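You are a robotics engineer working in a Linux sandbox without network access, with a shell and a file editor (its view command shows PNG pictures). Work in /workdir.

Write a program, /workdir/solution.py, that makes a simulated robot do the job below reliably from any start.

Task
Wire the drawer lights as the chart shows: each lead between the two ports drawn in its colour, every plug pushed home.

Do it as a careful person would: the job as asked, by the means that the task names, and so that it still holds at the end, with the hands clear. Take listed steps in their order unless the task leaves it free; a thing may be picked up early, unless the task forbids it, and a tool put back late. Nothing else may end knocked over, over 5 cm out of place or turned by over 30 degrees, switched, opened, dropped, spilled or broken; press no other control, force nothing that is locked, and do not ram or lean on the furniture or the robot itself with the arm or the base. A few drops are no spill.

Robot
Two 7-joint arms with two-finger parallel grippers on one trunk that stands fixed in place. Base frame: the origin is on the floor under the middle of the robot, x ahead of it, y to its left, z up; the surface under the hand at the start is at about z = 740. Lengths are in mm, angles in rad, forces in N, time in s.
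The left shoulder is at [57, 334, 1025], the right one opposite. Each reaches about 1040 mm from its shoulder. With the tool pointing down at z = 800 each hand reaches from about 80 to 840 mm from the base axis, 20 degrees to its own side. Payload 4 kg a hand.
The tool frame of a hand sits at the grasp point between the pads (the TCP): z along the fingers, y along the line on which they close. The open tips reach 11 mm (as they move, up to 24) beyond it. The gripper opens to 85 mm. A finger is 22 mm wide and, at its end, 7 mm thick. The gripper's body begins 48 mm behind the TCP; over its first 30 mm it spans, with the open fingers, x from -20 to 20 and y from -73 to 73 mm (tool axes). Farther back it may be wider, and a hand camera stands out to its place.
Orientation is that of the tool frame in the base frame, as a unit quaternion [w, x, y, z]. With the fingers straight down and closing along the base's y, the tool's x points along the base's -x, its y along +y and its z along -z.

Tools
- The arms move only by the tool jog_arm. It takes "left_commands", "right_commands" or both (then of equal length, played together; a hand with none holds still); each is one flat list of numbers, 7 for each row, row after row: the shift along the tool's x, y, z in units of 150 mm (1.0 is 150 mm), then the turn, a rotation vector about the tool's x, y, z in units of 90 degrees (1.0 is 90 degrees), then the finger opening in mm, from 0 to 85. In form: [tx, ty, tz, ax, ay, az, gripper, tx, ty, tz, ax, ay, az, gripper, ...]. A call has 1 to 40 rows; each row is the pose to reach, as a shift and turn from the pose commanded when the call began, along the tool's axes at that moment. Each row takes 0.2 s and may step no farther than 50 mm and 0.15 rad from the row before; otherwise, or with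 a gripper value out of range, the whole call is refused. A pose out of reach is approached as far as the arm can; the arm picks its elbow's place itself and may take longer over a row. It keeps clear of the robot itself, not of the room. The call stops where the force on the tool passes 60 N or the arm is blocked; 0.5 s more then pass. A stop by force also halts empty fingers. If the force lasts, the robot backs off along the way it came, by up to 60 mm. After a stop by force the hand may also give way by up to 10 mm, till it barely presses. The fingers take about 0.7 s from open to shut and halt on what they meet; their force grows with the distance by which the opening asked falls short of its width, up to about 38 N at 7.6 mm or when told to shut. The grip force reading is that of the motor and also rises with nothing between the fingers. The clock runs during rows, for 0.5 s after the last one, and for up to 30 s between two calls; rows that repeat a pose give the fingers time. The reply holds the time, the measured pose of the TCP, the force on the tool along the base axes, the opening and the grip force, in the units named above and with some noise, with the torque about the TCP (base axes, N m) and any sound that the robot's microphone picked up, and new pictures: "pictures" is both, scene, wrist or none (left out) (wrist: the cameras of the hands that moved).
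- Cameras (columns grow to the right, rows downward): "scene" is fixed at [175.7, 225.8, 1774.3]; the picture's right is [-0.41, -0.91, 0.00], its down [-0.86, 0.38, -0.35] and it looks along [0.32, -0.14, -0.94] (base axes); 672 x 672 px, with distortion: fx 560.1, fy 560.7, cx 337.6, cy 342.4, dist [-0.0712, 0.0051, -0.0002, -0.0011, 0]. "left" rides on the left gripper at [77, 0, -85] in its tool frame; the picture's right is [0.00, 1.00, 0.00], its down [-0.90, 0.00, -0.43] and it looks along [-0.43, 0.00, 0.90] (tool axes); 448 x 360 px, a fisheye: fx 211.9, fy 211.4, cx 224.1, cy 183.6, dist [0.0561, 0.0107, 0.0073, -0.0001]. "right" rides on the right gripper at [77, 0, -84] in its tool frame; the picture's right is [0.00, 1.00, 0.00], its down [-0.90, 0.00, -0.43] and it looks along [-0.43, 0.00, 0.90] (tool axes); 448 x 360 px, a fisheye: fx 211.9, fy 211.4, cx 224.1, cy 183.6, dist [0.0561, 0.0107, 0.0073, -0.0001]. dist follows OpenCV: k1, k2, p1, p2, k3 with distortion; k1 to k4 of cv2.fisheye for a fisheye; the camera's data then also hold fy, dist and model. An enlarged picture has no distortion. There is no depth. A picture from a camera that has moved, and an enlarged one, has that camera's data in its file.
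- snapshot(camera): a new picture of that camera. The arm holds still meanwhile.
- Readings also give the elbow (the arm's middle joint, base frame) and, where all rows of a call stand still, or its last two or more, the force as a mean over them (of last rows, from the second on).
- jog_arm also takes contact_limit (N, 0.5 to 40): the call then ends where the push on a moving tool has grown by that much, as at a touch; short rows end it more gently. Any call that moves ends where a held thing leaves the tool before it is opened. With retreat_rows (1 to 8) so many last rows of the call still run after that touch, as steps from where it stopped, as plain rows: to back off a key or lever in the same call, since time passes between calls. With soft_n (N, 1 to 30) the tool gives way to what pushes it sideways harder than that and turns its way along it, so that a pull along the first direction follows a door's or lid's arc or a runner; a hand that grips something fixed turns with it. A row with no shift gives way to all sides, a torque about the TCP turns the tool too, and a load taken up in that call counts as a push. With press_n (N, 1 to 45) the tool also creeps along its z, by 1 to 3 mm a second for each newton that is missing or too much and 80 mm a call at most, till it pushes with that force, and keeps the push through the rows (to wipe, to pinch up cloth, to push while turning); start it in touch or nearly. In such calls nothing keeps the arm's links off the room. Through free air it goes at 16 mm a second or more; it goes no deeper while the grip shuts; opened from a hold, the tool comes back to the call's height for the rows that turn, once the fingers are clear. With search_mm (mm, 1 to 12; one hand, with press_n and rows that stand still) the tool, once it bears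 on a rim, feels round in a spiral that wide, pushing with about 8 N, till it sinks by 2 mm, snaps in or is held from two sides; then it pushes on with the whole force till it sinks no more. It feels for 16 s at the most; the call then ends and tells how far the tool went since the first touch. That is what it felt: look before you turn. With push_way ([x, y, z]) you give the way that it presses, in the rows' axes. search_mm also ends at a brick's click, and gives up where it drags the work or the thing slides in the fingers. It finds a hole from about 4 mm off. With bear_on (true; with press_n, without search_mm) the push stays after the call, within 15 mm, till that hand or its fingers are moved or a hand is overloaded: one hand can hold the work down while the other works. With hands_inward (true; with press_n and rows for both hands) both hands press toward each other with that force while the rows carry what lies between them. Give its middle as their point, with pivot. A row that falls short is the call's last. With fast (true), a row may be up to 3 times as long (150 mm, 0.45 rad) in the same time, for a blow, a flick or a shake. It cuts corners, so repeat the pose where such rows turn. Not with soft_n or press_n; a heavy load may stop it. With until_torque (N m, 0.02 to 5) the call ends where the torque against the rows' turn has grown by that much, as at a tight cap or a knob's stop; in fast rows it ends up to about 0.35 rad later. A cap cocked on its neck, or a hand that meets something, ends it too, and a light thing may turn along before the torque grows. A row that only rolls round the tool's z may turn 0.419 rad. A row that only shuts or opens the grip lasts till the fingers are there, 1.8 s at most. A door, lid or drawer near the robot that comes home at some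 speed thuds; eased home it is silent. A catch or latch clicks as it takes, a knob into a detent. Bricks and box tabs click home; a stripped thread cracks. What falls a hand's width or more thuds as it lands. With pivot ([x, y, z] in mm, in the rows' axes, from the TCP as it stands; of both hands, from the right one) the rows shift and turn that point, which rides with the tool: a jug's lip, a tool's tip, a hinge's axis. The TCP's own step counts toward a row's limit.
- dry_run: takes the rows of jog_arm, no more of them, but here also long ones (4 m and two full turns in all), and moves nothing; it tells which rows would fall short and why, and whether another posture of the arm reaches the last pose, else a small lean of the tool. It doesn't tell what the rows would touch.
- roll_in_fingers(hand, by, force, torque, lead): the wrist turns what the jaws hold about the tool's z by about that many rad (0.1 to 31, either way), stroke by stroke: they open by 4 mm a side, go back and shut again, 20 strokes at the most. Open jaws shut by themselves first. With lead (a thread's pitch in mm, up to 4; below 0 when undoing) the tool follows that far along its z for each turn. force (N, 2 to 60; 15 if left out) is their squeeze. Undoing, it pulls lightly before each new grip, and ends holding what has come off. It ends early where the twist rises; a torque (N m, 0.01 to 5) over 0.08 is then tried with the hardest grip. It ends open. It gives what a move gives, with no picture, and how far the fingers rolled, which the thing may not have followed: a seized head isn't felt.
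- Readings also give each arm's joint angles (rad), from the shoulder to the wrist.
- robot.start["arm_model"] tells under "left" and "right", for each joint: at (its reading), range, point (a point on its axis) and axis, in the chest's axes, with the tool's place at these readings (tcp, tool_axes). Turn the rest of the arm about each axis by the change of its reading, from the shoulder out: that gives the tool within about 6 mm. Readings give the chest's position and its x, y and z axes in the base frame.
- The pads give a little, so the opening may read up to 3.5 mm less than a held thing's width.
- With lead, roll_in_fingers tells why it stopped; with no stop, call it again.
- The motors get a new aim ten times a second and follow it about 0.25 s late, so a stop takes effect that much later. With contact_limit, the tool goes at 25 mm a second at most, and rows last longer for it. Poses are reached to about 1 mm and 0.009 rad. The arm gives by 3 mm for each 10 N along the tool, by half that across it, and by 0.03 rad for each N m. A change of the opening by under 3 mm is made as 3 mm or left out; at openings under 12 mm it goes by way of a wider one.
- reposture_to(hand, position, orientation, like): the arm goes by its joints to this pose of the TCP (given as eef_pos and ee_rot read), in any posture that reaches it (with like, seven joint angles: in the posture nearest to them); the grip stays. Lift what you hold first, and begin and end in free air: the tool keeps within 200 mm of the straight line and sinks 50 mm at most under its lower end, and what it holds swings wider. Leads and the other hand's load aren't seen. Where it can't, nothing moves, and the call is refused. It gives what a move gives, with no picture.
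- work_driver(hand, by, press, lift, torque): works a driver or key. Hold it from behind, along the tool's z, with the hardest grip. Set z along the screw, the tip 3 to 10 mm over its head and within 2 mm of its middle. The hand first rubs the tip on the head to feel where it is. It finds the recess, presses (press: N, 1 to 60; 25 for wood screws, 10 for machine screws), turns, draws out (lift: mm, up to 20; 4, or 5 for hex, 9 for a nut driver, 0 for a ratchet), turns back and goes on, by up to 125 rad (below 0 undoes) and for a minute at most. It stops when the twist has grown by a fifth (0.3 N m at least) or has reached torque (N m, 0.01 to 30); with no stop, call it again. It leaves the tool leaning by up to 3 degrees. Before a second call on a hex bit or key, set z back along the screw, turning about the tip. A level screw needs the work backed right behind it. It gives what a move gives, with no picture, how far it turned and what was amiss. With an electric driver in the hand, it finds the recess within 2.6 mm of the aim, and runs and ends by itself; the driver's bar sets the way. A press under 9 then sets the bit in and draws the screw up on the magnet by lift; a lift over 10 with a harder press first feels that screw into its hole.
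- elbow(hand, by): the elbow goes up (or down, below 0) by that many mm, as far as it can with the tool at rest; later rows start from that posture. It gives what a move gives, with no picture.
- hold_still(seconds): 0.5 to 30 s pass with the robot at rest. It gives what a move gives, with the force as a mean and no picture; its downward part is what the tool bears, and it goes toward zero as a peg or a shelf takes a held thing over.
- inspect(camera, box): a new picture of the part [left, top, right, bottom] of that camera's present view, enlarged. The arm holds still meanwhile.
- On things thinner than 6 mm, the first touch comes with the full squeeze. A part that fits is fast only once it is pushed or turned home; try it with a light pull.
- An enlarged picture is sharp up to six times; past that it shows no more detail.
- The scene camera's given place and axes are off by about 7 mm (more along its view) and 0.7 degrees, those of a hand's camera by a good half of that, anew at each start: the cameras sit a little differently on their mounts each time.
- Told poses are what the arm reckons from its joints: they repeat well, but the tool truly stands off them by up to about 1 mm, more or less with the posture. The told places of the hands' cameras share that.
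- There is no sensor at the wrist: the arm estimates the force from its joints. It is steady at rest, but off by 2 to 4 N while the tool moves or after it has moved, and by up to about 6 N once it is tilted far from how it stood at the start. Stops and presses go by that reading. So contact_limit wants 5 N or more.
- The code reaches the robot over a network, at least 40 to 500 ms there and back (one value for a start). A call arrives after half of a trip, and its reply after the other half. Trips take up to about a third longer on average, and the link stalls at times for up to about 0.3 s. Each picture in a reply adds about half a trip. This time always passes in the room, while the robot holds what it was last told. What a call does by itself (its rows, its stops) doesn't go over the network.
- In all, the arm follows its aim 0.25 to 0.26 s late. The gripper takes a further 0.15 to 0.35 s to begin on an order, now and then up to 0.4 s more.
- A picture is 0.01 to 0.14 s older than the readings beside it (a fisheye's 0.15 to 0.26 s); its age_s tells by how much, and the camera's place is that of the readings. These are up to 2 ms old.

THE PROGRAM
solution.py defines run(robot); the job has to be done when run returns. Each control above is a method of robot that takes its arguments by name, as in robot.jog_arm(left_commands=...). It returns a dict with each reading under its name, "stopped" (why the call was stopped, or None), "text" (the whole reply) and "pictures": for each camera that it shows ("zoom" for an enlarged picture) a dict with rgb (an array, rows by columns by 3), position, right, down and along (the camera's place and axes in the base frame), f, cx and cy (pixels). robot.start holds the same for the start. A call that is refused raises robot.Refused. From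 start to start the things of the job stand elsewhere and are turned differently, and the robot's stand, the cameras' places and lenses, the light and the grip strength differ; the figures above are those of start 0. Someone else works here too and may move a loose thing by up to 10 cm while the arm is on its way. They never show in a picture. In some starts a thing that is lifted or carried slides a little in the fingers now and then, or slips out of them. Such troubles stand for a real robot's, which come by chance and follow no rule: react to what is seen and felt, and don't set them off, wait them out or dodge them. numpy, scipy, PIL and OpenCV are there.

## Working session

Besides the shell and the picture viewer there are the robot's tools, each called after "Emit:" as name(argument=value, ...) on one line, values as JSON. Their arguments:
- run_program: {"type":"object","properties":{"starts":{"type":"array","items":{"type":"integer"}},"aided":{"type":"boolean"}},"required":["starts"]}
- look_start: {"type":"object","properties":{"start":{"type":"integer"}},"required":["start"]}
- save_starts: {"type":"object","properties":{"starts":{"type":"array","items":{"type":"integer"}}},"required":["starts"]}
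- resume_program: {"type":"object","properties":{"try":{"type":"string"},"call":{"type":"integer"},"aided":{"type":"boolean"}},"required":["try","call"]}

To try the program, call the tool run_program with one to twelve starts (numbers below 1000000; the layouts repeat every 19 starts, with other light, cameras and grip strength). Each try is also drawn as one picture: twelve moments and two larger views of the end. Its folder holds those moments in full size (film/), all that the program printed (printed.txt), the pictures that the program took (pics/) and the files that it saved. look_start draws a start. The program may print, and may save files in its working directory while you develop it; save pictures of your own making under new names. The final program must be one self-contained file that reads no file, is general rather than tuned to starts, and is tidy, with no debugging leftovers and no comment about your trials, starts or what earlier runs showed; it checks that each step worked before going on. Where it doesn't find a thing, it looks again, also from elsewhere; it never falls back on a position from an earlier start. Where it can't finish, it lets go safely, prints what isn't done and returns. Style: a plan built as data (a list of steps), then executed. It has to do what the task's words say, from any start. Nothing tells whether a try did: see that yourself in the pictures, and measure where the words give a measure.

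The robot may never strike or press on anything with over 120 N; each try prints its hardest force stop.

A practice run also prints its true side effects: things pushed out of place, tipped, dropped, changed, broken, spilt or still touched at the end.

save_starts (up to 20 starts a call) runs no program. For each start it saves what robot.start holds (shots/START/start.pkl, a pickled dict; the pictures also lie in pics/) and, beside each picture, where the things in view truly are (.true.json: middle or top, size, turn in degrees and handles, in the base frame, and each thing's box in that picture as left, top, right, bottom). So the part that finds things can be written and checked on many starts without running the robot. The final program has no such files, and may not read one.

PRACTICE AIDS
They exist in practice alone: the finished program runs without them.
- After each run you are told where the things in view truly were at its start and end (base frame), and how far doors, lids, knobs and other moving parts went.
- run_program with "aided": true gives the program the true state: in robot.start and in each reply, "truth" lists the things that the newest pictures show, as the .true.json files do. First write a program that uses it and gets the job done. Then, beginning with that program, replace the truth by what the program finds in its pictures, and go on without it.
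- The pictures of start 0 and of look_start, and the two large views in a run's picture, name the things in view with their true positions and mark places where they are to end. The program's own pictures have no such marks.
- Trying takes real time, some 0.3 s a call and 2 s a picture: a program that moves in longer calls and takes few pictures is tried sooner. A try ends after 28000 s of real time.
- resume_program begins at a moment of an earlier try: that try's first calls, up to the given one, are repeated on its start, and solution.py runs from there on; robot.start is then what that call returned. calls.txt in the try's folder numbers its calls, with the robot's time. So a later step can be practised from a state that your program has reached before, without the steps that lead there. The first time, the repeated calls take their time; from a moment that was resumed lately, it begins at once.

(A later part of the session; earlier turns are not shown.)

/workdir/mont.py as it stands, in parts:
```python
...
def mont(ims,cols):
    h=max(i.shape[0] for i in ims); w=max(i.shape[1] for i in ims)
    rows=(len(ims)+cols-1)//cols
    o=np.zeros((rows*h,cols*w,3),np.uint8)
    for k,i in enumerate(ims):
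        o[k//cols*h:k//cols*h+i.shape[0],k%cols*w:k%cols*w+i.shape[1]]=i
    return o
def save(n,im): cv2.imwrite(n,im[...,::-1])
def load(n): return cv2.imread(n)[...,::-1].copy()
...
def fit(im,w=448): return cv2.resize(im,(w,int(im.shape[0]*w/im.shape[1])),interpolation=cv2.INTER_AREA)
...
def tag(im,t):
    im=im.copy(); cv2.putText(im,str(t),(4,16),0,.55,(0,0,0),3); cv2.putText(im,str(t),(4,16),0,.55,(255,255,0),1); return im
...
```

View /workdir/runs/018_start7/film.png

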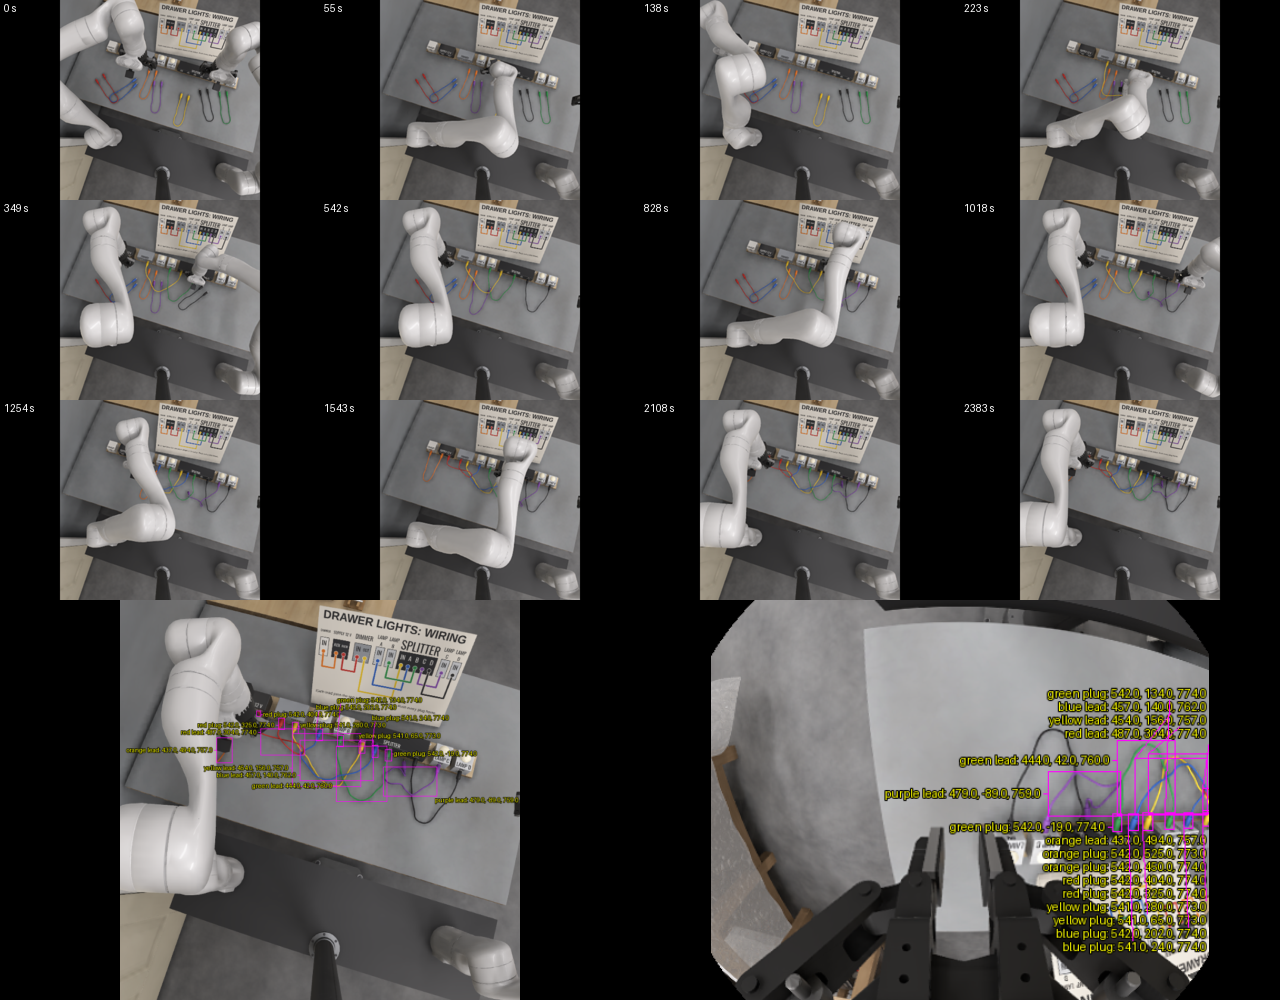

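```bash
cd /workdir && cat shots/7/pics/*scene*.true.json | head -60; ls shots/7/pics; cat runs/018_start9/dev.txt | cut -c1-220 | head -120
```

```text
{"time_s": 0.0, "things": [{"name": "orange lead", "centre": [400.0, 241.0, 743.0], "corners": [[487.0, 213.0, 746.0], [485.0, 259.0, 746.0], [331.0, 264.0, 742.0], [328.0, 232.0, 742.0]], "top_z": 746.0, "box": [266, 250, 320, 334]}, {"name": "orange plug", "centre": [506.0, 260.0, 746.0], "size": [13.0, 13.0, 46.0], "yaw": -88.0, "tilt": 90, "foot_top_z": [740.0, 753.0], "box": [295, 232, 302, 250]}, {"name": "orange plug", "centre": [508.0, 214.0, 746.0], "size": [13.0, 13.0, 46.0], "yaw": -88.0, "tilt": 90, "foot_top_z": [740.0, 753.0], "box": [318, 233, 328, 257]}, {"name": "red lead", "centre": [303.0, 451.0, 743.0], "corners": [[275.0, 383.0, 746.0], [378.0, 505.0, 746.0], [333.0, 534.0, 746.0], [247.0, 407.0, 743.0]], "top_z": 746.0, "box": [130, 264, 196, 347]}, {"name": "red plug", "centre": [346.0, 550.0, 746.0], "size": [13.0, 13.0, 46.0], "yaw": -39.0, "tilt": 90, "foot_top_z": [739.0, 754.0], "box": [117, 263, 131, 284]}, {"name": "red plug", "centre": [392.0, 521.0, 746.0], "size": [13.0, 13.0, 46.0], "yaw": -41.0, "tilt": 90, "foot_top_z": [739.0, 754.0], "box": [142, 245, 155, 266]}, {"name": "yellow lead", "centre": [305.0, -1.0, 743.0], "corners": [[233.0, -14.0, 742.0], [392.0, -23.0, 746.0], [391.0, 23.0, 746.0], [237.0, 18.0, 742.0]], "top_z": 746.0, "box": [380, 333, 429, 425]}, {"name": "yellow plug", "centre": [412.0, 24.0, 746.0], "size": [13.0, 13.0, 46.0], "yaw": -89.0, "tilt": 90, "foot_top_z": [740.0, 753.0], "box": [402, 310, 412, 334]}, {"name": "yellow plug", "centre": [413.0, -22.0, 746.0], "size": [13.0, 13.0, 46.0], "yaw": -89.0, "tilt": 90, "foot_top_z": [740.0, 753.0], "box": [426,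 317, 436, 341]}, {"name": "blue lead", "centre": [318.0, 381.0, 744.0], "corners": [[371.0, 322.0, 746.0], [404.0, 340.0, 746.0], [276.0, 436.0, 747.0], [252.0, 410.0, 742.0]], "top_z": 747.0, "box": [167, 276, 244, 344]}, {"name": "blue plug", "centre": [421.0, 328.0, 746.0], "size": [13.0, 13.0, 46.0], "yaw": -124.0, "tilt": 90, "foot_top_z": [739.0, 754.0], "box": [239, 262, 260, 278]}, {"name": "blue plug", "centre": [390.0, 314.0, 746.0], "size": [13.0, 13.0, 46.0], "yaw": -114.0, "tilt": 90, "foot_top_z": [739.0, 754.0], "box": [242, 278, 260, 298]}, {"name": "green lead", "centre": [402.0, -258.0, 743.0], "corners": [[344.0, -301.0, 742.0], [490.0, -250.0, 746.0], [475.0, -207.0, 746.0], [330.0, -268.0, 742.0]], "top_z": 746.0, "box": [537, 326, 573, 417]}, {"name": "green plug", "centre": [494.0, -200.0, 746.0], "size": [13.0, 13.0, 46.0], "yaw": -70.0, "tilt": 90, "foot_top_z": [740.0, 753.0], "box": [532, 304, 541, 328]}, {"name": "green plug", "centre": [510.0, -243.0, 746.0], "size": [13.0, 13.0, 46.0], "yaw": -70.0, "tilt": 90, "foot_top_z": [740.0, 753.0], "box": [557, 302, 565, 326]}, {"name": "purple lead", "centre": [339.0, 161.0, 743.0], "corners": [[271.0, 135.0, 742.0], [428.0, 156.0, 746.0], [419.0, 201.0, 746.0], [268.0, 167.0, 742.0]], "top_z": 746.0, "box": [305, 291, 341, 380]}]}000_left.json
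000_left.png
000_left.true.json
000_right.json
000_right.png
000_right.true.json
000_scene.json
000_scene.png
000_scene.true.json
[0] STEP readying the arms
[8] STEP finding the ports with the left hand
[50] left table seen 741.2 felt 739.8 [ 2.55  3.43 -0.09  0.23  0.05  0.21]
[50] left mount [2.5  3.02 0.67 0.29 0.06 0.21] [[605.4 605.1 605.  605.2 605.2 605.2 605.  604.9]
 [424.9 349.9 304.9 224.8 179.6 101.5  34.3 -35.9]
 [774.1 774.4 774.4 774.3 774.1 774.  774.1 774.2]]
[50] STEP finding the ports with the right hand
[90] right table seen 739.4 felt 739.7 [ 3.9  -3.55  6.81  0.18  0.34 -0.66]
[90] right mount [ 3.91 -3.44  6.69  0.18  0.34 -0.66] [[ 604.7  604.7  604.5  604.5  604.4  604.4  604.4  604.3]
 [  34.6  -35.5  -77.6 -119.6 -161.6 -203.7 -275.6 -342.7]
 [ 773.4  773.5  773.6  773.6  773.6  773.7  773.6  773.6]]
[90] STEP reading the chart
[93] chart 14 ('orange', 'orange', 'red', 'red', 'yellow', 'blue', 'green', 'yellow', 'blue', 'green', 'purple', 'black', 'purple', 'black')
[93] STEP finding the leads
[107] loose [('red', 417.0, 407.0, -10), ('red', 411.0, 361.0, -10), ('orange', 426.0, 141.0, -10), ('orange', 421.0, 170.0, -20), ('blue', 456.0, 229.0, 10), ('blue', 448.0, 269.0, 10), ('purple', 526.0, 23.0, -30), ('p
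[107] STEP plug 1 of the green lead
[110]  find green -295 [(531.0, -277.0, -30, 1.34, 0.0, 49.0), (505.0, -315.0, -30, 1.34, 0.0, 35.0)]
[111]  take green [ 531. -277.  746.] right [-30.   0.   0.] port 6 cost 5 clock 161.3
[114]   first [ 529.7 -276.9  746.2] -33.8 1.0 guess [ 531. -277.  746.] -30
[117]   plug [ 529.6 -276.7  746.4] -33.8 -0.8 1.0 [ 0. 61.] over table 0.1
[117]   grasp z 768.2 shift 0.0
[121]   opening 12.8 held [-4.   0.7 21.5] [-1.     0.004 -0.007] [-0.1 -0.1  0.2]
[124]   in hand [-3.5 -0.3 21.6] [-1.     0.    -0.007] tip [-25.1  -0.3  21.4] 1.0 12.8
[128]   in hand [-3.1 -0.  21.6] [-1.    -0.    -0.007] tip [-24.7  -0.1  21.5] 1.0 12.8
[128]   hole off [-0.   -0.16  0.18] [0.83]
[132]   push 12.0 tip [ 0.9  0.6 -0.7] [-8.7, -0.3, 3.1] [-0.1 -0.7 -0.1]  206.0
[134]   search tip [ 3.9 -0.2  0.1] [-1.1, 1.6, -2.2] [ 2.  -7.5 -2.6]  223.8 stopped in row 5 (right hand): it sank and bears again, or is held from two sides; the com
[136]   push 20.0 tip [ 3.7  0.3 -0.3] [-13.8, -3.1, 5.0] [ 0.2 -1.3 -0.3]  226.6
[137]   push 27.0 tip [ 4.6  0.3 -0.5] [-19.3, -5.8, 6.1] [ 0.4 -1.7 -0.5]  227.8
[138]   push 34.0 tip [ 9.1  0.4 -0.8] [-18.8, -4.7, 5.8] [ 0.2 -1.8 -0.5] heard: snap 229.3
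[139]   push 12.0 tip [ 9.1  0.3 -0.7] [-10.3, -2.2, 3.0] [ 0.1 -1.3 -0.3] heard: snap 230.9
[140]   eased [ 9.   0.2 -0.7] [-0.1, 1.4, -0.1]
[144]   home? green [ 0.4 -0.5  0. ] 1.0
[144] STEP plug 2 of the green lead
[147]  find green -185 [(433.0, -232.0, -90, 1.32, 0.0, 25.0)]
[148]  take green [ 433. -232.  746.] right [-90.   0.   0.] port 9 cost 4 clock 240.9
[151]   first [ 433.8 -231.9  746.2] -96.6 1.0 guess [ 433. -232.  746.] -90
[154]   plug [ 433.2 -230.9  748.4] -93.8 -8.4 1.0 [ 0. 24.] over table 2.2
[154]   grasp z 768.2 shift 0.0
[159]   opening 12.8 held [-3.  -0.5 19.2] [-0.989  0.004  0.147] [ 0.5 -0.  -0.5]
[162]   in hand [-2.6 -0.2 19.2] [-0.989  0.003  0.148] tip [-24.   -0.1  22.4] 1.0 12.8
[166]   in hand [-2.8 -0.3 19.2] [-0.989 -0.001  0.148] tip [-24.1  -0.3  22.4] 1.0 12.8
[166]   hole off [-0.   -0.03 -0.3 ] [0.75]
[170]   push 12.0 tip [ 1.5  0.3 -0.6] [-9.1, -0.8, 1.0] [ 0.1  7.5 -0.1]  278.5
[172]   search tip [ 3.4 -0.3 -0.1] [-1.2, -1.3, -1.3] [0.6 6.1 0.4]  290.4 stopped in row 5 (right hand): it sank and bears again, or is held from two sides; the com
[174]   push 20.0 tip [ 4.2  0.1 -0.2] [-15.6, -2.9, 4.9] [ 0.3  7.7 -0.3]  293.3
[175]   push 27.0 tip [ 9.2  0.2 -0.4] [-16.4, -1.6, 5.6] [ 0.2  7.7 -0.2] heard: snap 294.7
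[176]   push 12.0 tip [ 9.3  0.1 -0.3] [-12.1, -1.1, 4.2] [ 0.2  7.9 -0.1] heard: snap 295.9
[177]   eased [ 9.3  0.1 -0.3] [-0.3, 1.0, 0.1]
[181]   home? green [ 0.7 -0.2  0. ] 1.0
[181] STEP plug 1 of the black lead
[184]  find black 0 [(460.0, -164.0, -20, 1.13, 0.0, 68.0)]
[185]  take black [ 460. -164.  746.] right [-20.   0.   0.] port 13 cost 5 clock 305.7
[188]   first [ 456.  -166.4  746.2] -8.2 1.0 guess [ 460. -164.  746.] -20
[191]   plug [ 455.4 -166.6  747.5] -8.2 -0.2 1.0 [ 0. 15.] over table 1.2
[191]   grasp z 768.2 shift 0.0
[195]   opening 12.8 held [-3.4 -0.3 21.2] [-1.    -0.002  0.003] [-0.2  0.4  0.6]
[198]   in hand [-2.6 -0.1 21.3] [-1.     0.001  0.004] tip [-24.2  -0.1  21.4] 1.0 12.8
[202]   in hand [-2.2 -0.4 21.3] [-1.     0.     0.005] tip [-23.8  -0.4  21.4] 1.0 12.8
[202]   hole off [-0.   -0.25 -0.46] [0.85]
[206]   push 12.0 tip [-0.9  0.2 -0.2] [-14.0, -0.1, 5.2] [-0.1 -0.7 -0.2]  345.3
[208]   search tip [2.5 0.1 1.2] [-1.5, 0.2, 0.2] [-0.1 -0.1 -0.6]  355.3 stopped in row 5 (right hand): it sank and bears again, or is held from two sides; the com
[213]   in hand [-2.4 -0.1 21.3] [-1.    -0.     0.005] tip [-24.   -0.1  21.4] 1.0 12.8
[213]   hole off [-0.   -0.04 -0.32] [0.86]
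[217]   push 12.0 tip [ 1.8  0.1 -1.1] [-8.6, 0.6, 1.9] [-0.  -0.1  0. ]  365.5
[219]   search tip [4.8 1.1 7.7] [-9.2, -0.3, -0.5] [ 0.1 -0.3 -3.1]  380.2 
[221]   push 20.0 tip [ 7.3 -0.3 -0.3] [-24.4, 0.7, 6.1] [-0.1 -1.1 -0.3]  383.1
[222]   push 27.0 tip [13.6  0.4  0.8] [-24.1, 0.4, 5.7] [-0.1 -0.3 -0.2]  384.5
[223]   push 34.0 tip [13.3  0.4  0.5] [-35.5, 3.1, 9.4] [ 0.1 -1.6 -0.6]  386.3
[224]   push 42.0 tip [13.2  0.4  0.4] [-36.3, 4.6, 8.9] [ 0.2 -2.3 -0.8]  387.5
[225]   push 12.0 tip [13.6  0.4  0.8] [-21.6, 0.5, 5.6] [-0.1 -0.2 -0.3]  390.0
[226]   eased [13.6  0.3  0.9] [-11.0, 0.7, 2.3]
[231]   home? black [-3.7  1.1 -0. ] 0.81
[234]   home? black [-4.1  1.1 -0. ] 0.79
[238]   push 20.0 tip [ 5.  -0.1 -0.5] [-15.4, 0.6, 5.6] [-0.  -1.   0.1]  409.0
[239]   push 27.0 tip [ 9.1  0.  -0.9] [-18.1, 1.2, 4.8] [-0.  -1.   0.1] heard: snap 410.4
[240]   push 12.0 tip [ 9.  -0.  -0.9] [-12.6, 1.5, 3.2] [-0.  -0.8  0. ] heard: snap 411.7
[241]   eased [ 9.1  0.1 -0.8] [0.1, 1.4, -2.7]
[246]   home? black [ 0.6 -0.   0. ] 0.96
[246] STEP plug 2 of the black lead
[249]  find black -342 [(470.0, -235.0, 100, 1.33, 0.0, 0.0)]
[250]  take black [ 470. -235.  746.] right [100.   0.   0.] port 11 cost 2 clock 424.1
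[253]   first [ 470.4 -235.8  746.2] 97.1 0.97 guess [ 470. -235.  746.] 100
[256]   plug [ 470.8 -236.2  747.1] 96.9 0.5 0.99 [ 0. 15.] over table 0.9
[256]   grasp z 765.2 shift 0.0
[260]   opening 12.8 held [-2.9  0.6 19.4] [-1.    -0.005  0.001] [0.6 0.1 0.4]
[263]   in hand [-2.5 -0.  19.4] [-1.     0.001  0.001] tip [-24.1  -0.   19.4] 1.0 12.8
[267]   in hand [-2.4 -0.2 19.4] [-1.    -0.     0.002] tip [-24.   -0.2  19.4] 0.71 12.8
[267]   hole off [ 0.    0.09 -0.16] [0.48]
[271]   push 12.0 tip [ 3.7 -0.4 -0. ] [-6.3, 0.3, 1.1] [ 0.  -0.3 -0.3]  458.2
[272]   push 20.0 tip [ 8.3 -0.5 -0.1] [-10.8, -0.6, 2.6] [ 0.  -0.6 -0.5] heard: snap 459.9
[273]   push 12.0 tip [ 9.  -0.2 -0.1] [-11.1, 0.1, 3.1] [ 0.1 -0.6 -0.5] heard: snap 460.9
[274]   eased [ 9.  -0.3 -0.1] [-2.0, 0.8, -0.6]
[278]   home? black [ 0.6 -0.1  0. ] 0.96
[278] STEP plug 1 of the purple lead
[282]  find purple 63 [(550.0, 61.0, -30, 1.35, 0.0, 10.0), (516.0, 28.0, -30, 1.08, 0.0, 53.0)]
[284]  take purple [550.  61. 746.] right [-30.   0.   0.] port 10 cost 18 clock 469.5
[287]   first [549.   62.  746.2] -31.0 1.0 guess [550.  61. 746.] -30
[290]   plug [549.3  62.  745.9] -31.0 0.2 1.0 [ 0. 31.] over table -0.4
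[290]   grasp z 768.2 shift 0.0
[296]   opening 12.8 held [-3.4 -0.6 22. ] [-1.     0.003 -0.003] [0.  0.7 0.1]
[299]   in hand [-3.4  0.  22. ] [-1.     0.001 -0.003] tip [-25.    0.   21.9] 1.0 12.8
[303]   in hand [-3.4 -0.6 22. ] [-1.    -0.    -0.003] tip [-25.   -0.6  21.9] 1.0 12.8
[303]   hole off [-0.   -0.35 -0.17] [0.72]
[307]   push 12.0 tip [ 4.3 -0.2 -0.1] [-8.7, 0.5, 2.0] [ 0.1 -0.2 -0.2]  522.2
[308]   push 20.0 tip [ 9.4 -0.2  0. ] [-11.3, -0.8, 1.9] [ 0.  -0.3 -0.3] heard: snap 523.9
[309]   push 12.0 tip [ 9.3 -0.2 -0. ] [-13.9, -0.4, 2.3] [ 0.1 -0.5 -0.3] heard: snap 524.9
[310]   eased [ 9.3 -0.2  0.1] [-3.6, 0.7, -0.9]
[314]   home? purple [ 0.4 -0.1 -0. ] 1.0
[314] STEP plug 2 of the purple lead
[317]  find purple -161 [(484.0, 17.0, 40, 1.34, 0.0, 147.0)]
[318]  take purple [484.  17. 746.] right [40.  0.  0.] port 12 cost 9 clock 534.3
[321]   first [481.8  15.5 746.2] 42.6 1.0 guess [484.  17. 746.] 40
[324]   plug [481.9  15.6 746.1] 42.4 0.6 1.0 [  0. 130.] over table -0.1
[324]   grasp z 768.2 shift 0.0
[328]   opening 12.8 held [-2.6  0.2 22.1] [-1.     0.002  0.   ] [0.4 0.  0.1]
[331]   in hand [-1.5 -0.  22.1] [-1.     0.002  0.   ] tip [-23.1   0.   22.1] 1.0 12.8
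[335]   in hand [-1.7 -0.3 22.1] [-1.     0.002  0.   ] tip [-23.3  -0.2  22.1] 1.0 12.8
[335]   hole off [-0.   -0.07  0.03] [0.81]
[338]   push 12.0 tip [ 2.1  0.4 -0.7] [-8.6, 0.7, 0.8] [ 0.1 -0.7  0. ]  574.2
```

```bash
cd /workdir && cat runs/019_start9/dev.txt; python st.py 018; cat runs/016_start0/dev.txt | cut -c1-200 | head -40; cat runs/017_start6/dev.txt | cut -c1-200 | head -40; cat x4.py x5.py
```

```text
[4]   in hand [-2.5  0.1 21.3] [-1.     0.001  0.004] tip [-24.1   0.1  21.4] 1.0 12.8
[4]   hole off [ 0.    0.04 -0.26] [0.86]
[8] 0 0 from [-2.4 -0.5  0.4] to [-0.9 -0.7 -0.7] [-17.7, -0.7, 6.7] [-0.14, 0.32, -0.06] [-0.2 -0.9 -0.3] 
[12] 0 0.5 from [-2.6  0.2  0.1] to [-0.1  0.2  0.3] [-16.2, 0.0, 5.8] [-0.13, 0.38, -0.03] [ 0.5 -0.9 -0.2] 
[17] 0 1 from [-2.4 -0.   1.2] to [3.3 0.1 1.1] [-12.1, 1.2, 5.5] [-0.07, 0.33, -0.03] [-0.  -0.5  0.1] 
[22] 0 1.5 from [-2.7  0.1  1.4] to [3.2 0.1 1.3] [-12.4, 0.7, 4.3] [-0.02, 0.14, -0.01] [-0.3 -0.5  0.1] 
[25] 0 2 from [-2.5  0.2  1.8] to [2.6 0.1 0.9] [-11.8, 1.6, 2.2] [-0.11, 0.17, -0.05] [ 0.1 -0.8  0. ] 
[30] 0 2.5 from [-2.9 -0.3  2.3] to [2.8 0.2 1.1] [-12.2, 0.2, 3.1] [-0.09, 0.14, -0.06] [ 0.  -0.5 -0.3] 
[35] 0 3 from [-3.  -0.1  3.6] to [2.7 0.3 0.9] [-11.2, 0.6, 2.7] [-0.08, 0.31, -0.01] [ 0.1 -0.6 -0.1] 
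[38] 0 -0.5 from [-2.5  0.2 -0.7] to [-0.6  0.2 -0.8] [-17.5, 0.1, 6.2] [0.02, 0.38, -0.07] [ 0.1 -0.9 -0.1] 
[41] 0 -1 from [-2.5  0.2 -1.3] to [-1.  -0.1 -1.1] [-19.1, -0.1, 6.7] [-0.07, 0.36, -0.05] [ 0.  -1.  -0.2] 
[44] 0 -1.5 from [-2.3  0.  -1.6] to [-1.  -0.3 -1. ] [-18.7, 0.1, 6.4] [-0.04, 0.43, -0.08] [-0.  -0.9  0.1] 
[49] 0.5 1 from [-3.   0.3  0.7] to [0.5 0.4 0.3] [-16.6, 0.2, 5.9] [-0.07, 0.28, -0.07] [-0.1 -1.1 -0.2] 
[52] 1 1 from [-2.3  1.1  0.7] to [2.5 0.  0.9] [-11.9, -0.1, 4.1] [-0.21, 0.18, -0.07] [-0.2 -0.7 -0.2] 
[55] 1.5 1 from [-2.3  1.5  1.3] to [2.6 0.2 1. ] [-11.6, -1.9, 3.6] [-0.09, 0.21, -0.13] [-0.3 -0.5 -0.1] 
[59] -0.5 1 from [-2.6 -0.3  1.4] to [2.5 0.1 1. ] [-11.8, 1.7, 4.1] [-0.23, 0.04, 0.01] [ 0.  -0.3 -0.2] 
[64] -1 1 from [-1.6 -0.5  0.3] to [2.8 0.1 1. ] [-9.7, 1.0, 3.0] [0.06, 0.33, 0.02] [ 0.2 -0.6  0.1] 
[69] -1.5 1 from [-2.6 -1.4  1.3] to [2.9 0.  0.8] [-11.2, 2.2, 3.5] [-0.11, 0.26, -0.03] [ 0.3 -0.3 -0.3] 
[73]   in hand [-2.5  0.2 21.3] [-1.     0.     0.005] tip [-24.1   0.2  21.4] 1.0 12.8
[73]   hole off [ 0.    0.18 -0.11] [0.84]
-9 0 3 y,z mean [ 0.17 -0.2 ] sd [0.21 0.  ] F [-14.7   1.7   5.9] left 0.67
0 0.8 14 y,z mean [ 0.07 -0.51] sd [0.33 0.32] F [-12.2  -1.5   4.6] left 0.36
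0.8 1.5 18 y,z mean [-0.05 -0.5 ] sd [0.36 0.31] F [-10.3  -0.6   4. ] left 0.39
1.5 2.2 15 y,z mean [ 0.05 -0.69] sd [0.24 0.61] F [-9.8 -0.7  2.7] left 0.13
2.2 3 18 y,z mean [-0.16 -0.68] sd [0.34 0.41] F [-7.2 -0.6  1.7] left 0.67
3 5 47 y,z mean [-0.19 -0.4 ] sd [0.21 0.48] F [-7.4 -0.1  1.8] left 0.66
found by search 0 30 [ 4.39 -0.11  0.01] [1.06 0.17 0.67]
found by search 1 22 [ 4.63 -0.27 -0.42] [0.79 0.23 0.98]
[[  1.6  -0.   -0.9   5.8  -0.4   5.5   0. ]
 [  0.3  -0.4  -1.    4.8  -2.1   7.8   1. ]
 [  1.   -0.5  -0.4   4.9   0.3   9.    1. ]
 [  2.8  -0.1  -0.4   6.   -0.1   9.1   1. ]
 [  0.3  -0.3  -1.1  15.3 -10.    6.9   1. ]
 [  0.5   0.4  -0.8   2.2  -0.1  -0.4   0. ]
 [  1.7   0.   -2.8   2.3   0.   -3.2   0. ]
 [  1.3  -0.2  -0.8   5.1  -0.3  -5.4   1. ]
 [  2.8   0.5  -0.8   5.5  -0.4  -8.4   0. ]
 [  0.8   0.7  -0.5  12.4   1.2  12.2   0. ]
 [  2.   -0.3  -0.5   6.    0.2   8.7   0. ]
 [ -0.9   0.2  -0.2   2.5   0.1   1.2   0. ]
 [  1.8   0.1  -1.1   4.8   1.1   7.7   0. ]]
0 [6, 9, 14, 18, 8, 12, 7, 9, 5, 14, 6, 11, 8] no snap ['[606]']
1 [22, 15, 13, 9, 13, 8, 18, 22, 12, 16, 5] no snap ['[283]', '[1021]', '[1187]']
3 [11, 16, 18, 10, 14, 13, 10, 5, 15, 7, 16, 16] no snap ['[388]', '[476]']
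4 [6, 16, 17, 11, 15, 12, 7, 13, 14, 16, 14, 16, 12] no snap ['[455]', '[671]']
6 [8, 5, 21, 16, 9, 14, 7, 20, 9, 17, 10, 13, 10] no snap ['[506]']
7 [9, 16, 10, 15, 16, 6, 11, 15, 17, 9, 20, 21, 10] no snap ['[1142]']
8 [12, 8, 9, 20, 8, 8, 14, 12, 6, 16, 20] no snap ['[130]', '[285]']
9 [19, 16, 6, 9, 9, 8, 8, 9, 19, 11, 6, 8, 23] no snap ['[213]']
[3]   in hand [-3.1 -0.7 18.7] [-1.     0.003  0.   ] tip [-24.7  -0.6  18.7] 0.84 12.9
[5] 3 [ 1.   0.5 -0.3] [-0.  -0.2  0.3] [-4.4, -1.4, 0.8] [0.18, -0.18, -0.04]  247.5 
[6] 6 [ 1.3  0.5 -0.5] [ 0.3 -0.5  0. ] [-7.9, -2.1, 2.2] [0.19, -0.07, -0.08]  248.5 
[7] 9 [ 1.3  0.5 -0.5] [ 0.2 -0.8 -0.2] [-15.4, -4.8, 4.8] [0.16, 0.05, -0.22]  249.6 
[8] 12 [ 1.5  0.5 -0.6] [ 0.3 -1.3 -0.2] [-20.5, -5.2, 6.4] [0.11, 0.13, -0.21]  250.6 
[9] 15 [ 1.5  0.5 -0.5] [ 0.5 -1.5 -0.3] [-24.6, -6.4, 7.5] [0.06, 0.27, -0.21]  251.7 
[10] 18 [ 1.8  0.5 -1. ] [ 0.5 -1.9 -0.3] [-30.1, -6.8, 8.5] [0.0, 0.35, -0.19]  252.7 
[11] 21 [10.2  0.3 -1. ] [ 0.3 -1.3 -0.2] [-20.5, -4.6, 5.9] [-0.1, 0.15, -0.05] heard: snap 253.8 
[12] 24 [10.2  0.4 -1. ] [ 0.3 -1.6 -0.3] [-25.7, -5.6, 7.9] [-0.11, 0.19, -0.08] heard: snap 254.8 
[13] 27 [10.3  0.4 -1.1] [ 0.5 -1.9 -0.3] [-31.5, -6.7, 9.9] [-0.11, 0.29, -0.13] heard: snap 255.9 
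[14] 30 [11.6  0.1 -1.7] [ 0.5 -2.6 -0.6] [-32.4, -6.6, 9.4] [-0.06, 0.42, -0.13] heard: snap 257.2 
[15] 33 [11.8  0.1 -1.8] [ 0.6 -2.8 -0.7] [-34.1, -5.6, 8.8] [-0.06, 0.37, -0.1] heard: snap 258.2 
[16] relieved [11.3  0.2 -1.4] [0.1 0.2 0.2] [7.9, 1.6, -3.8] [0.15, 0.01, 0.02] heard: snap 260.1 
[17]   back [11.3  0.1 -1.4] [0.  0.8 0.3] [14.3, 2.5, -5.5] [0.17, -0.1, 0.04] heard: snap 261.4 
[18]   back [10.5  0.  -1.2] [0.1 1.1 0.3] [19.9, 4.5, -8.3] [0.25, -0.27, 0.08] heard: snap 262.6 
[19]   back [-6.7 -0.6 -0.1] [ 0.1  0.1 -0. ] [1.1, 0.3, 0.3] [0.09, 0.06, 0.06] heard: snapheard: pop 263.9 
[21]   in hand [-4.4 -0.7 18.6] [-1.     0.005 -0.001] tip [-26.   -0.6  18.6] 0.47 12.9
[25] ('press', 15) [ 7.6  0.1 -1.4] [-0.2 -1.1 -0.3] [-15.2, -3.1, 3.8] [-0.19, 0.08, -0.09]  270.9 
[25] []
[26] ('press', 30) [12.9  0.2 -1.6] [ 0.  -2.5 -0.6] [-29.9, -6.7, 9.8] [-0.24, 0.36, -0.08] heard: snap 273.2 
[26] ['heard: snap']
[27] ('press', 45) [13.7  0.3 -2.2] [ 0.5 -4.1 -1.2] [-41.9, 2.3, 8.9] [0.16, -0.26, -0.28] heard: snap 275.5 
[27] []
[4]  find green -351 [(504.0, -374.0, 0, 1.35, 0.0, 60.0), (502.0, -328.0, 0, 1.35, 0.0, 58.0)]
[5] Plug(colour='green', at=array([ 501.54531913, -327.82600786,  746.33307636]), axis=array([ 9.99999997e-01, -7.23116767e-05,  0.00000000e+00])) (-0.00414315388985427, 0.0, np.float64(0.0)) 6
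[8]   first [ 500.8 -327.4  746.3] 1.5 1.0 guess [ 502. -328.  746.] 0
[11]   plug [ 500.5 -327.2  746.8] 1.7 -0.2 1.0 [ 0. 68.] over table 0.5
[11]   grasp z 768.3 shift 0.0
[16]   opening 12.7 held [-2.5 -0.6 21.7] [-1.     0.006  0.006] [ 0.4  0.6 -0.3]
[19]   in hand [-2.5  0.2 21.7] [-1.    -0.     0.006] tip [-24.1   0.2  21.8] 1.0 12.7
[21] lifted [('green lead', [396.0, -350.0, 760.0], None, None, [[481.0, -376.0, 746.0], [479.0, -328.0, 802.0], [330.0, -330.0, 751.0], [328.0, -365.0, 742.0]]), ('green plug', [500.0, -327.0, 802.0]
[24] 110 [('green lead', [400.0, -339.0, 781.0], None, None, [[483.0, -377.0, 746.0], [479.0, -328.0, 847.0], [337.0, -312.0, 774.0], [334.0, -338.0, 754.0]]), ('green plug', [500.0, -327.0, 848.0], -
[27] 160 [('green lead', [404.0, -339.0, 816.0], None, None, [[485.0, -377.0, 753.0], [480.0, -328.0, 898.0], [343.0, -314.0, 816.0], [341.0, -337.0, 792.0]]), ('green plug', [500.0, -327.0, 898.0], -
[30] 210 [('green lead', [411.0, -340.0, 850.0], None, None, [[489.0, -378.0, 760.0], [479.0, -328.0, 948.0], [353.0, -317.0, 851.0], [352.0, -335.0, 828.0]]), ('green plug', [500.0, -327.0, 948.0], -
[33] 260 [('green lead', [422.0, -338.0, 881.0], None, None, [[492.0, -377.0, 766.0], [479.0, -328.0, 998.0], [372.0, -314.0, 883.0], [370.0, -324.0, 861.0]]), ('green plug', [500.0, -327.0, 998.0], -
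[36] 310 [('green lead', [436.0, -333.0, 914.0], None, None, [[491.0, -374.0, 774.0], [479.0, -328.0, 1048.0], [399.0, -306.0, 919.0], [399.0, -308.0, 905.0]]), ('green plug', [500.0, -327.0, 1048.0],
[39] 360 [('green lead', [442.0, -329.0, 948.0], None, None, [[458.0, -358.0, 783.0], [480.0, -328.0, 1098.0], [426.0, -305.0, 955.0], [430.0, -320.0, 1000.0]]), ('green plug', [500.0, -328.0, 1098.0]
[42] 410 [('green lead', [434.0, -323.0, 998.0], None, None, [[480.0, -328.0, 1147.0], [480.0, -328.0, 1147.0], [423.0, -299.0, 1002.0], [432.0, -342.0, 839.0]]), ('green plug', [501.0, -328.0, 1147.0
[46] 310 [('green lead', [388.0, -303.0, 927.0], None, None, [[459.0, -328.0, 1048.0], [459.0, -328.0, 1048.0], [357.0, -266.0, 926.0], [356.0, -271.0, 907.0]]), ('green plug', [480.0, -328.0, 1048.0]
[49] 260 [('green lead', [370.0, -303.0, 899.0], None, None, [[459.0, -327.0, 997.0], [459.0, -327.0, 997.0], [324.0, -267.0, 906.0], [320.0, -273.0, 888.0]]), ('green plug', [480.0, -327.0, 998.0], -
[52] 210 [('green lead', [363.0, -311.0, 863.0], None, None, [[459.0, -327.0, 947.0], [459.0, -327.0, 947.0], [312.0, -277.0, 875.0], [306.0, -291.0, 850.0]]), ('green plug', [480.0, -327.0, 948.0], -
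[55] 160 [('green lead', [371.0, -314.0, 818.0], None, None, [[423.0, -367.0, 749.0], [459.0, -327.0, 898.0], [319.0, -273.0, 823.0], [311.0, -288.0, 800.0]]), ('green plug', [480.0, -327.0, 898.0], -
[58] 110 [('green lead', [378.0, -325.0, 778.0], None, None, [[444.0, -384.0, 746.0], [459.0, -327.0, 848.0], [326.0, -282.0, 772.0], [316.0, -309.0, 748.0]]), ('green plug', [480.0, -327.0, 848.0], -
[61] 60 [('green lead', [374.0, -327.0, 756.0], None, None, [[446.0, -380.0, 746.0], [459.0, -327.0, 797.0], [318.0, -284.0, 747.0], [305.0, -318.0, 742.0]]), ('green plug', [480.0, -327.0, 797.0], -9
def experiment(job):
    arm=job.right; rail=job.rail
    held=Plug('black',np.array([-2.8,0,18.7]),unit(np.array([-1,0,0.]))); pose=level_pose(held,rail.yaw,0)
    hole=job.port_seen_by(arm,11)
    held=measure_held(arm,held,arm.look_at(hole-20*rail.inward,42))
    def show(t): P=arm.pose; print(t,(held.out_of(P).tip-hole).round(1),np.round(P[1:],1),arm.reading('contact_force'),arm.reading('wrist_torque'),arm.heard,arm.reply['clock'],(arm.reply['stopped'] or '')[:200])
    def out():
        arm.aim=arm.pose
        for k in range(8):
            arm.jog(arm.rows_through([arm.aim.shifted(-5*rail.inward)],2)); show('  back')
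            if (held.out_of(arm.pose).tip-hole)[0]<-3: break
    arm.heard=''
    arm.settle(pose.putting(held.tip,hole-3*rail.inward),held.tip)
    for d in range(3,34,3):
        arm.jog([pose.putting(held.tip,hole+d*rail.inward)]*2); show(d)
        if arm.reading('contact_force')[0]<-42: break
    arm.move(pose.putting(held.tip,hole+8.5*rail.inward),step=5); show('relieved')
    out(); held=measure_held(arm,held,arm.look_at(hole-20*rail.inward,42))
    arm.heard=''
    arm.settle(pose.putting(held.tip,hole-3*rail.inward),held.tip)
    for F in (15,30,45):
        arm.jog([arm.aim]*8,press_n=F,push_way=[float(v) for v in rail.inward@arm.aim.axes]); show(('press',F)); print(arm.reply['text'].split('chest axes')[1].splitlines()[1:]); arm.aim=arm.pose

def experiment(job):
    robot=job.left.robot
    def show(t,colour):
        r=robot.snapshot(camera='scene')
        print(t,[(x['name'],x['centre'],x.get('yaw'),x.get('tilt'),x.get('corners')) for x in r['truth'] if x['name'].startswith(colour)] if isinstance(r['truth'],list) else [(x['name'],x['centre'],x.get('yaw'),x.get('tilt')) for x in r['truth']['things'] if x['name'].startswith(colour)])
        robot.snapshot(camera='left')
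    colour='green'
    plug,grasp,number=job.choose(colour)
    print(plug,grasp[1:],number)
    held=pick(grasp,plug,job.rail)
    arm=grasp.arm
    job.left.travel(Pose(np.array([400.,60.,900.]),-90.,50.))
    show('lifted',colour)
    for h in (110,160,210,260,310,360,410):
        arm.move(arm.aim.at_height(740+19+h),step=15.)
        show(h,colour)
    arm.move(arm.aim._replace(yaw=0.).shifted([-20,0,0]))
    for h in (310,260,210,160,110,60):
        arm.move(arm.aim.at_height(740+19+h),step=15.)
        show(h,colour)
```

```bash
cd /workdir && cat > lay.py <<'E'
import json,glob,numpy as np
from mont import *
ims=[]
for s in range(19):
    im=load(f'shots/{s}/pics/000_scene.png'); ims.append(tag(fit(im[100:620],330),s))
save('v/a.png',mont(ims,5))
E
python lay.py
```

```text
(no output)
```

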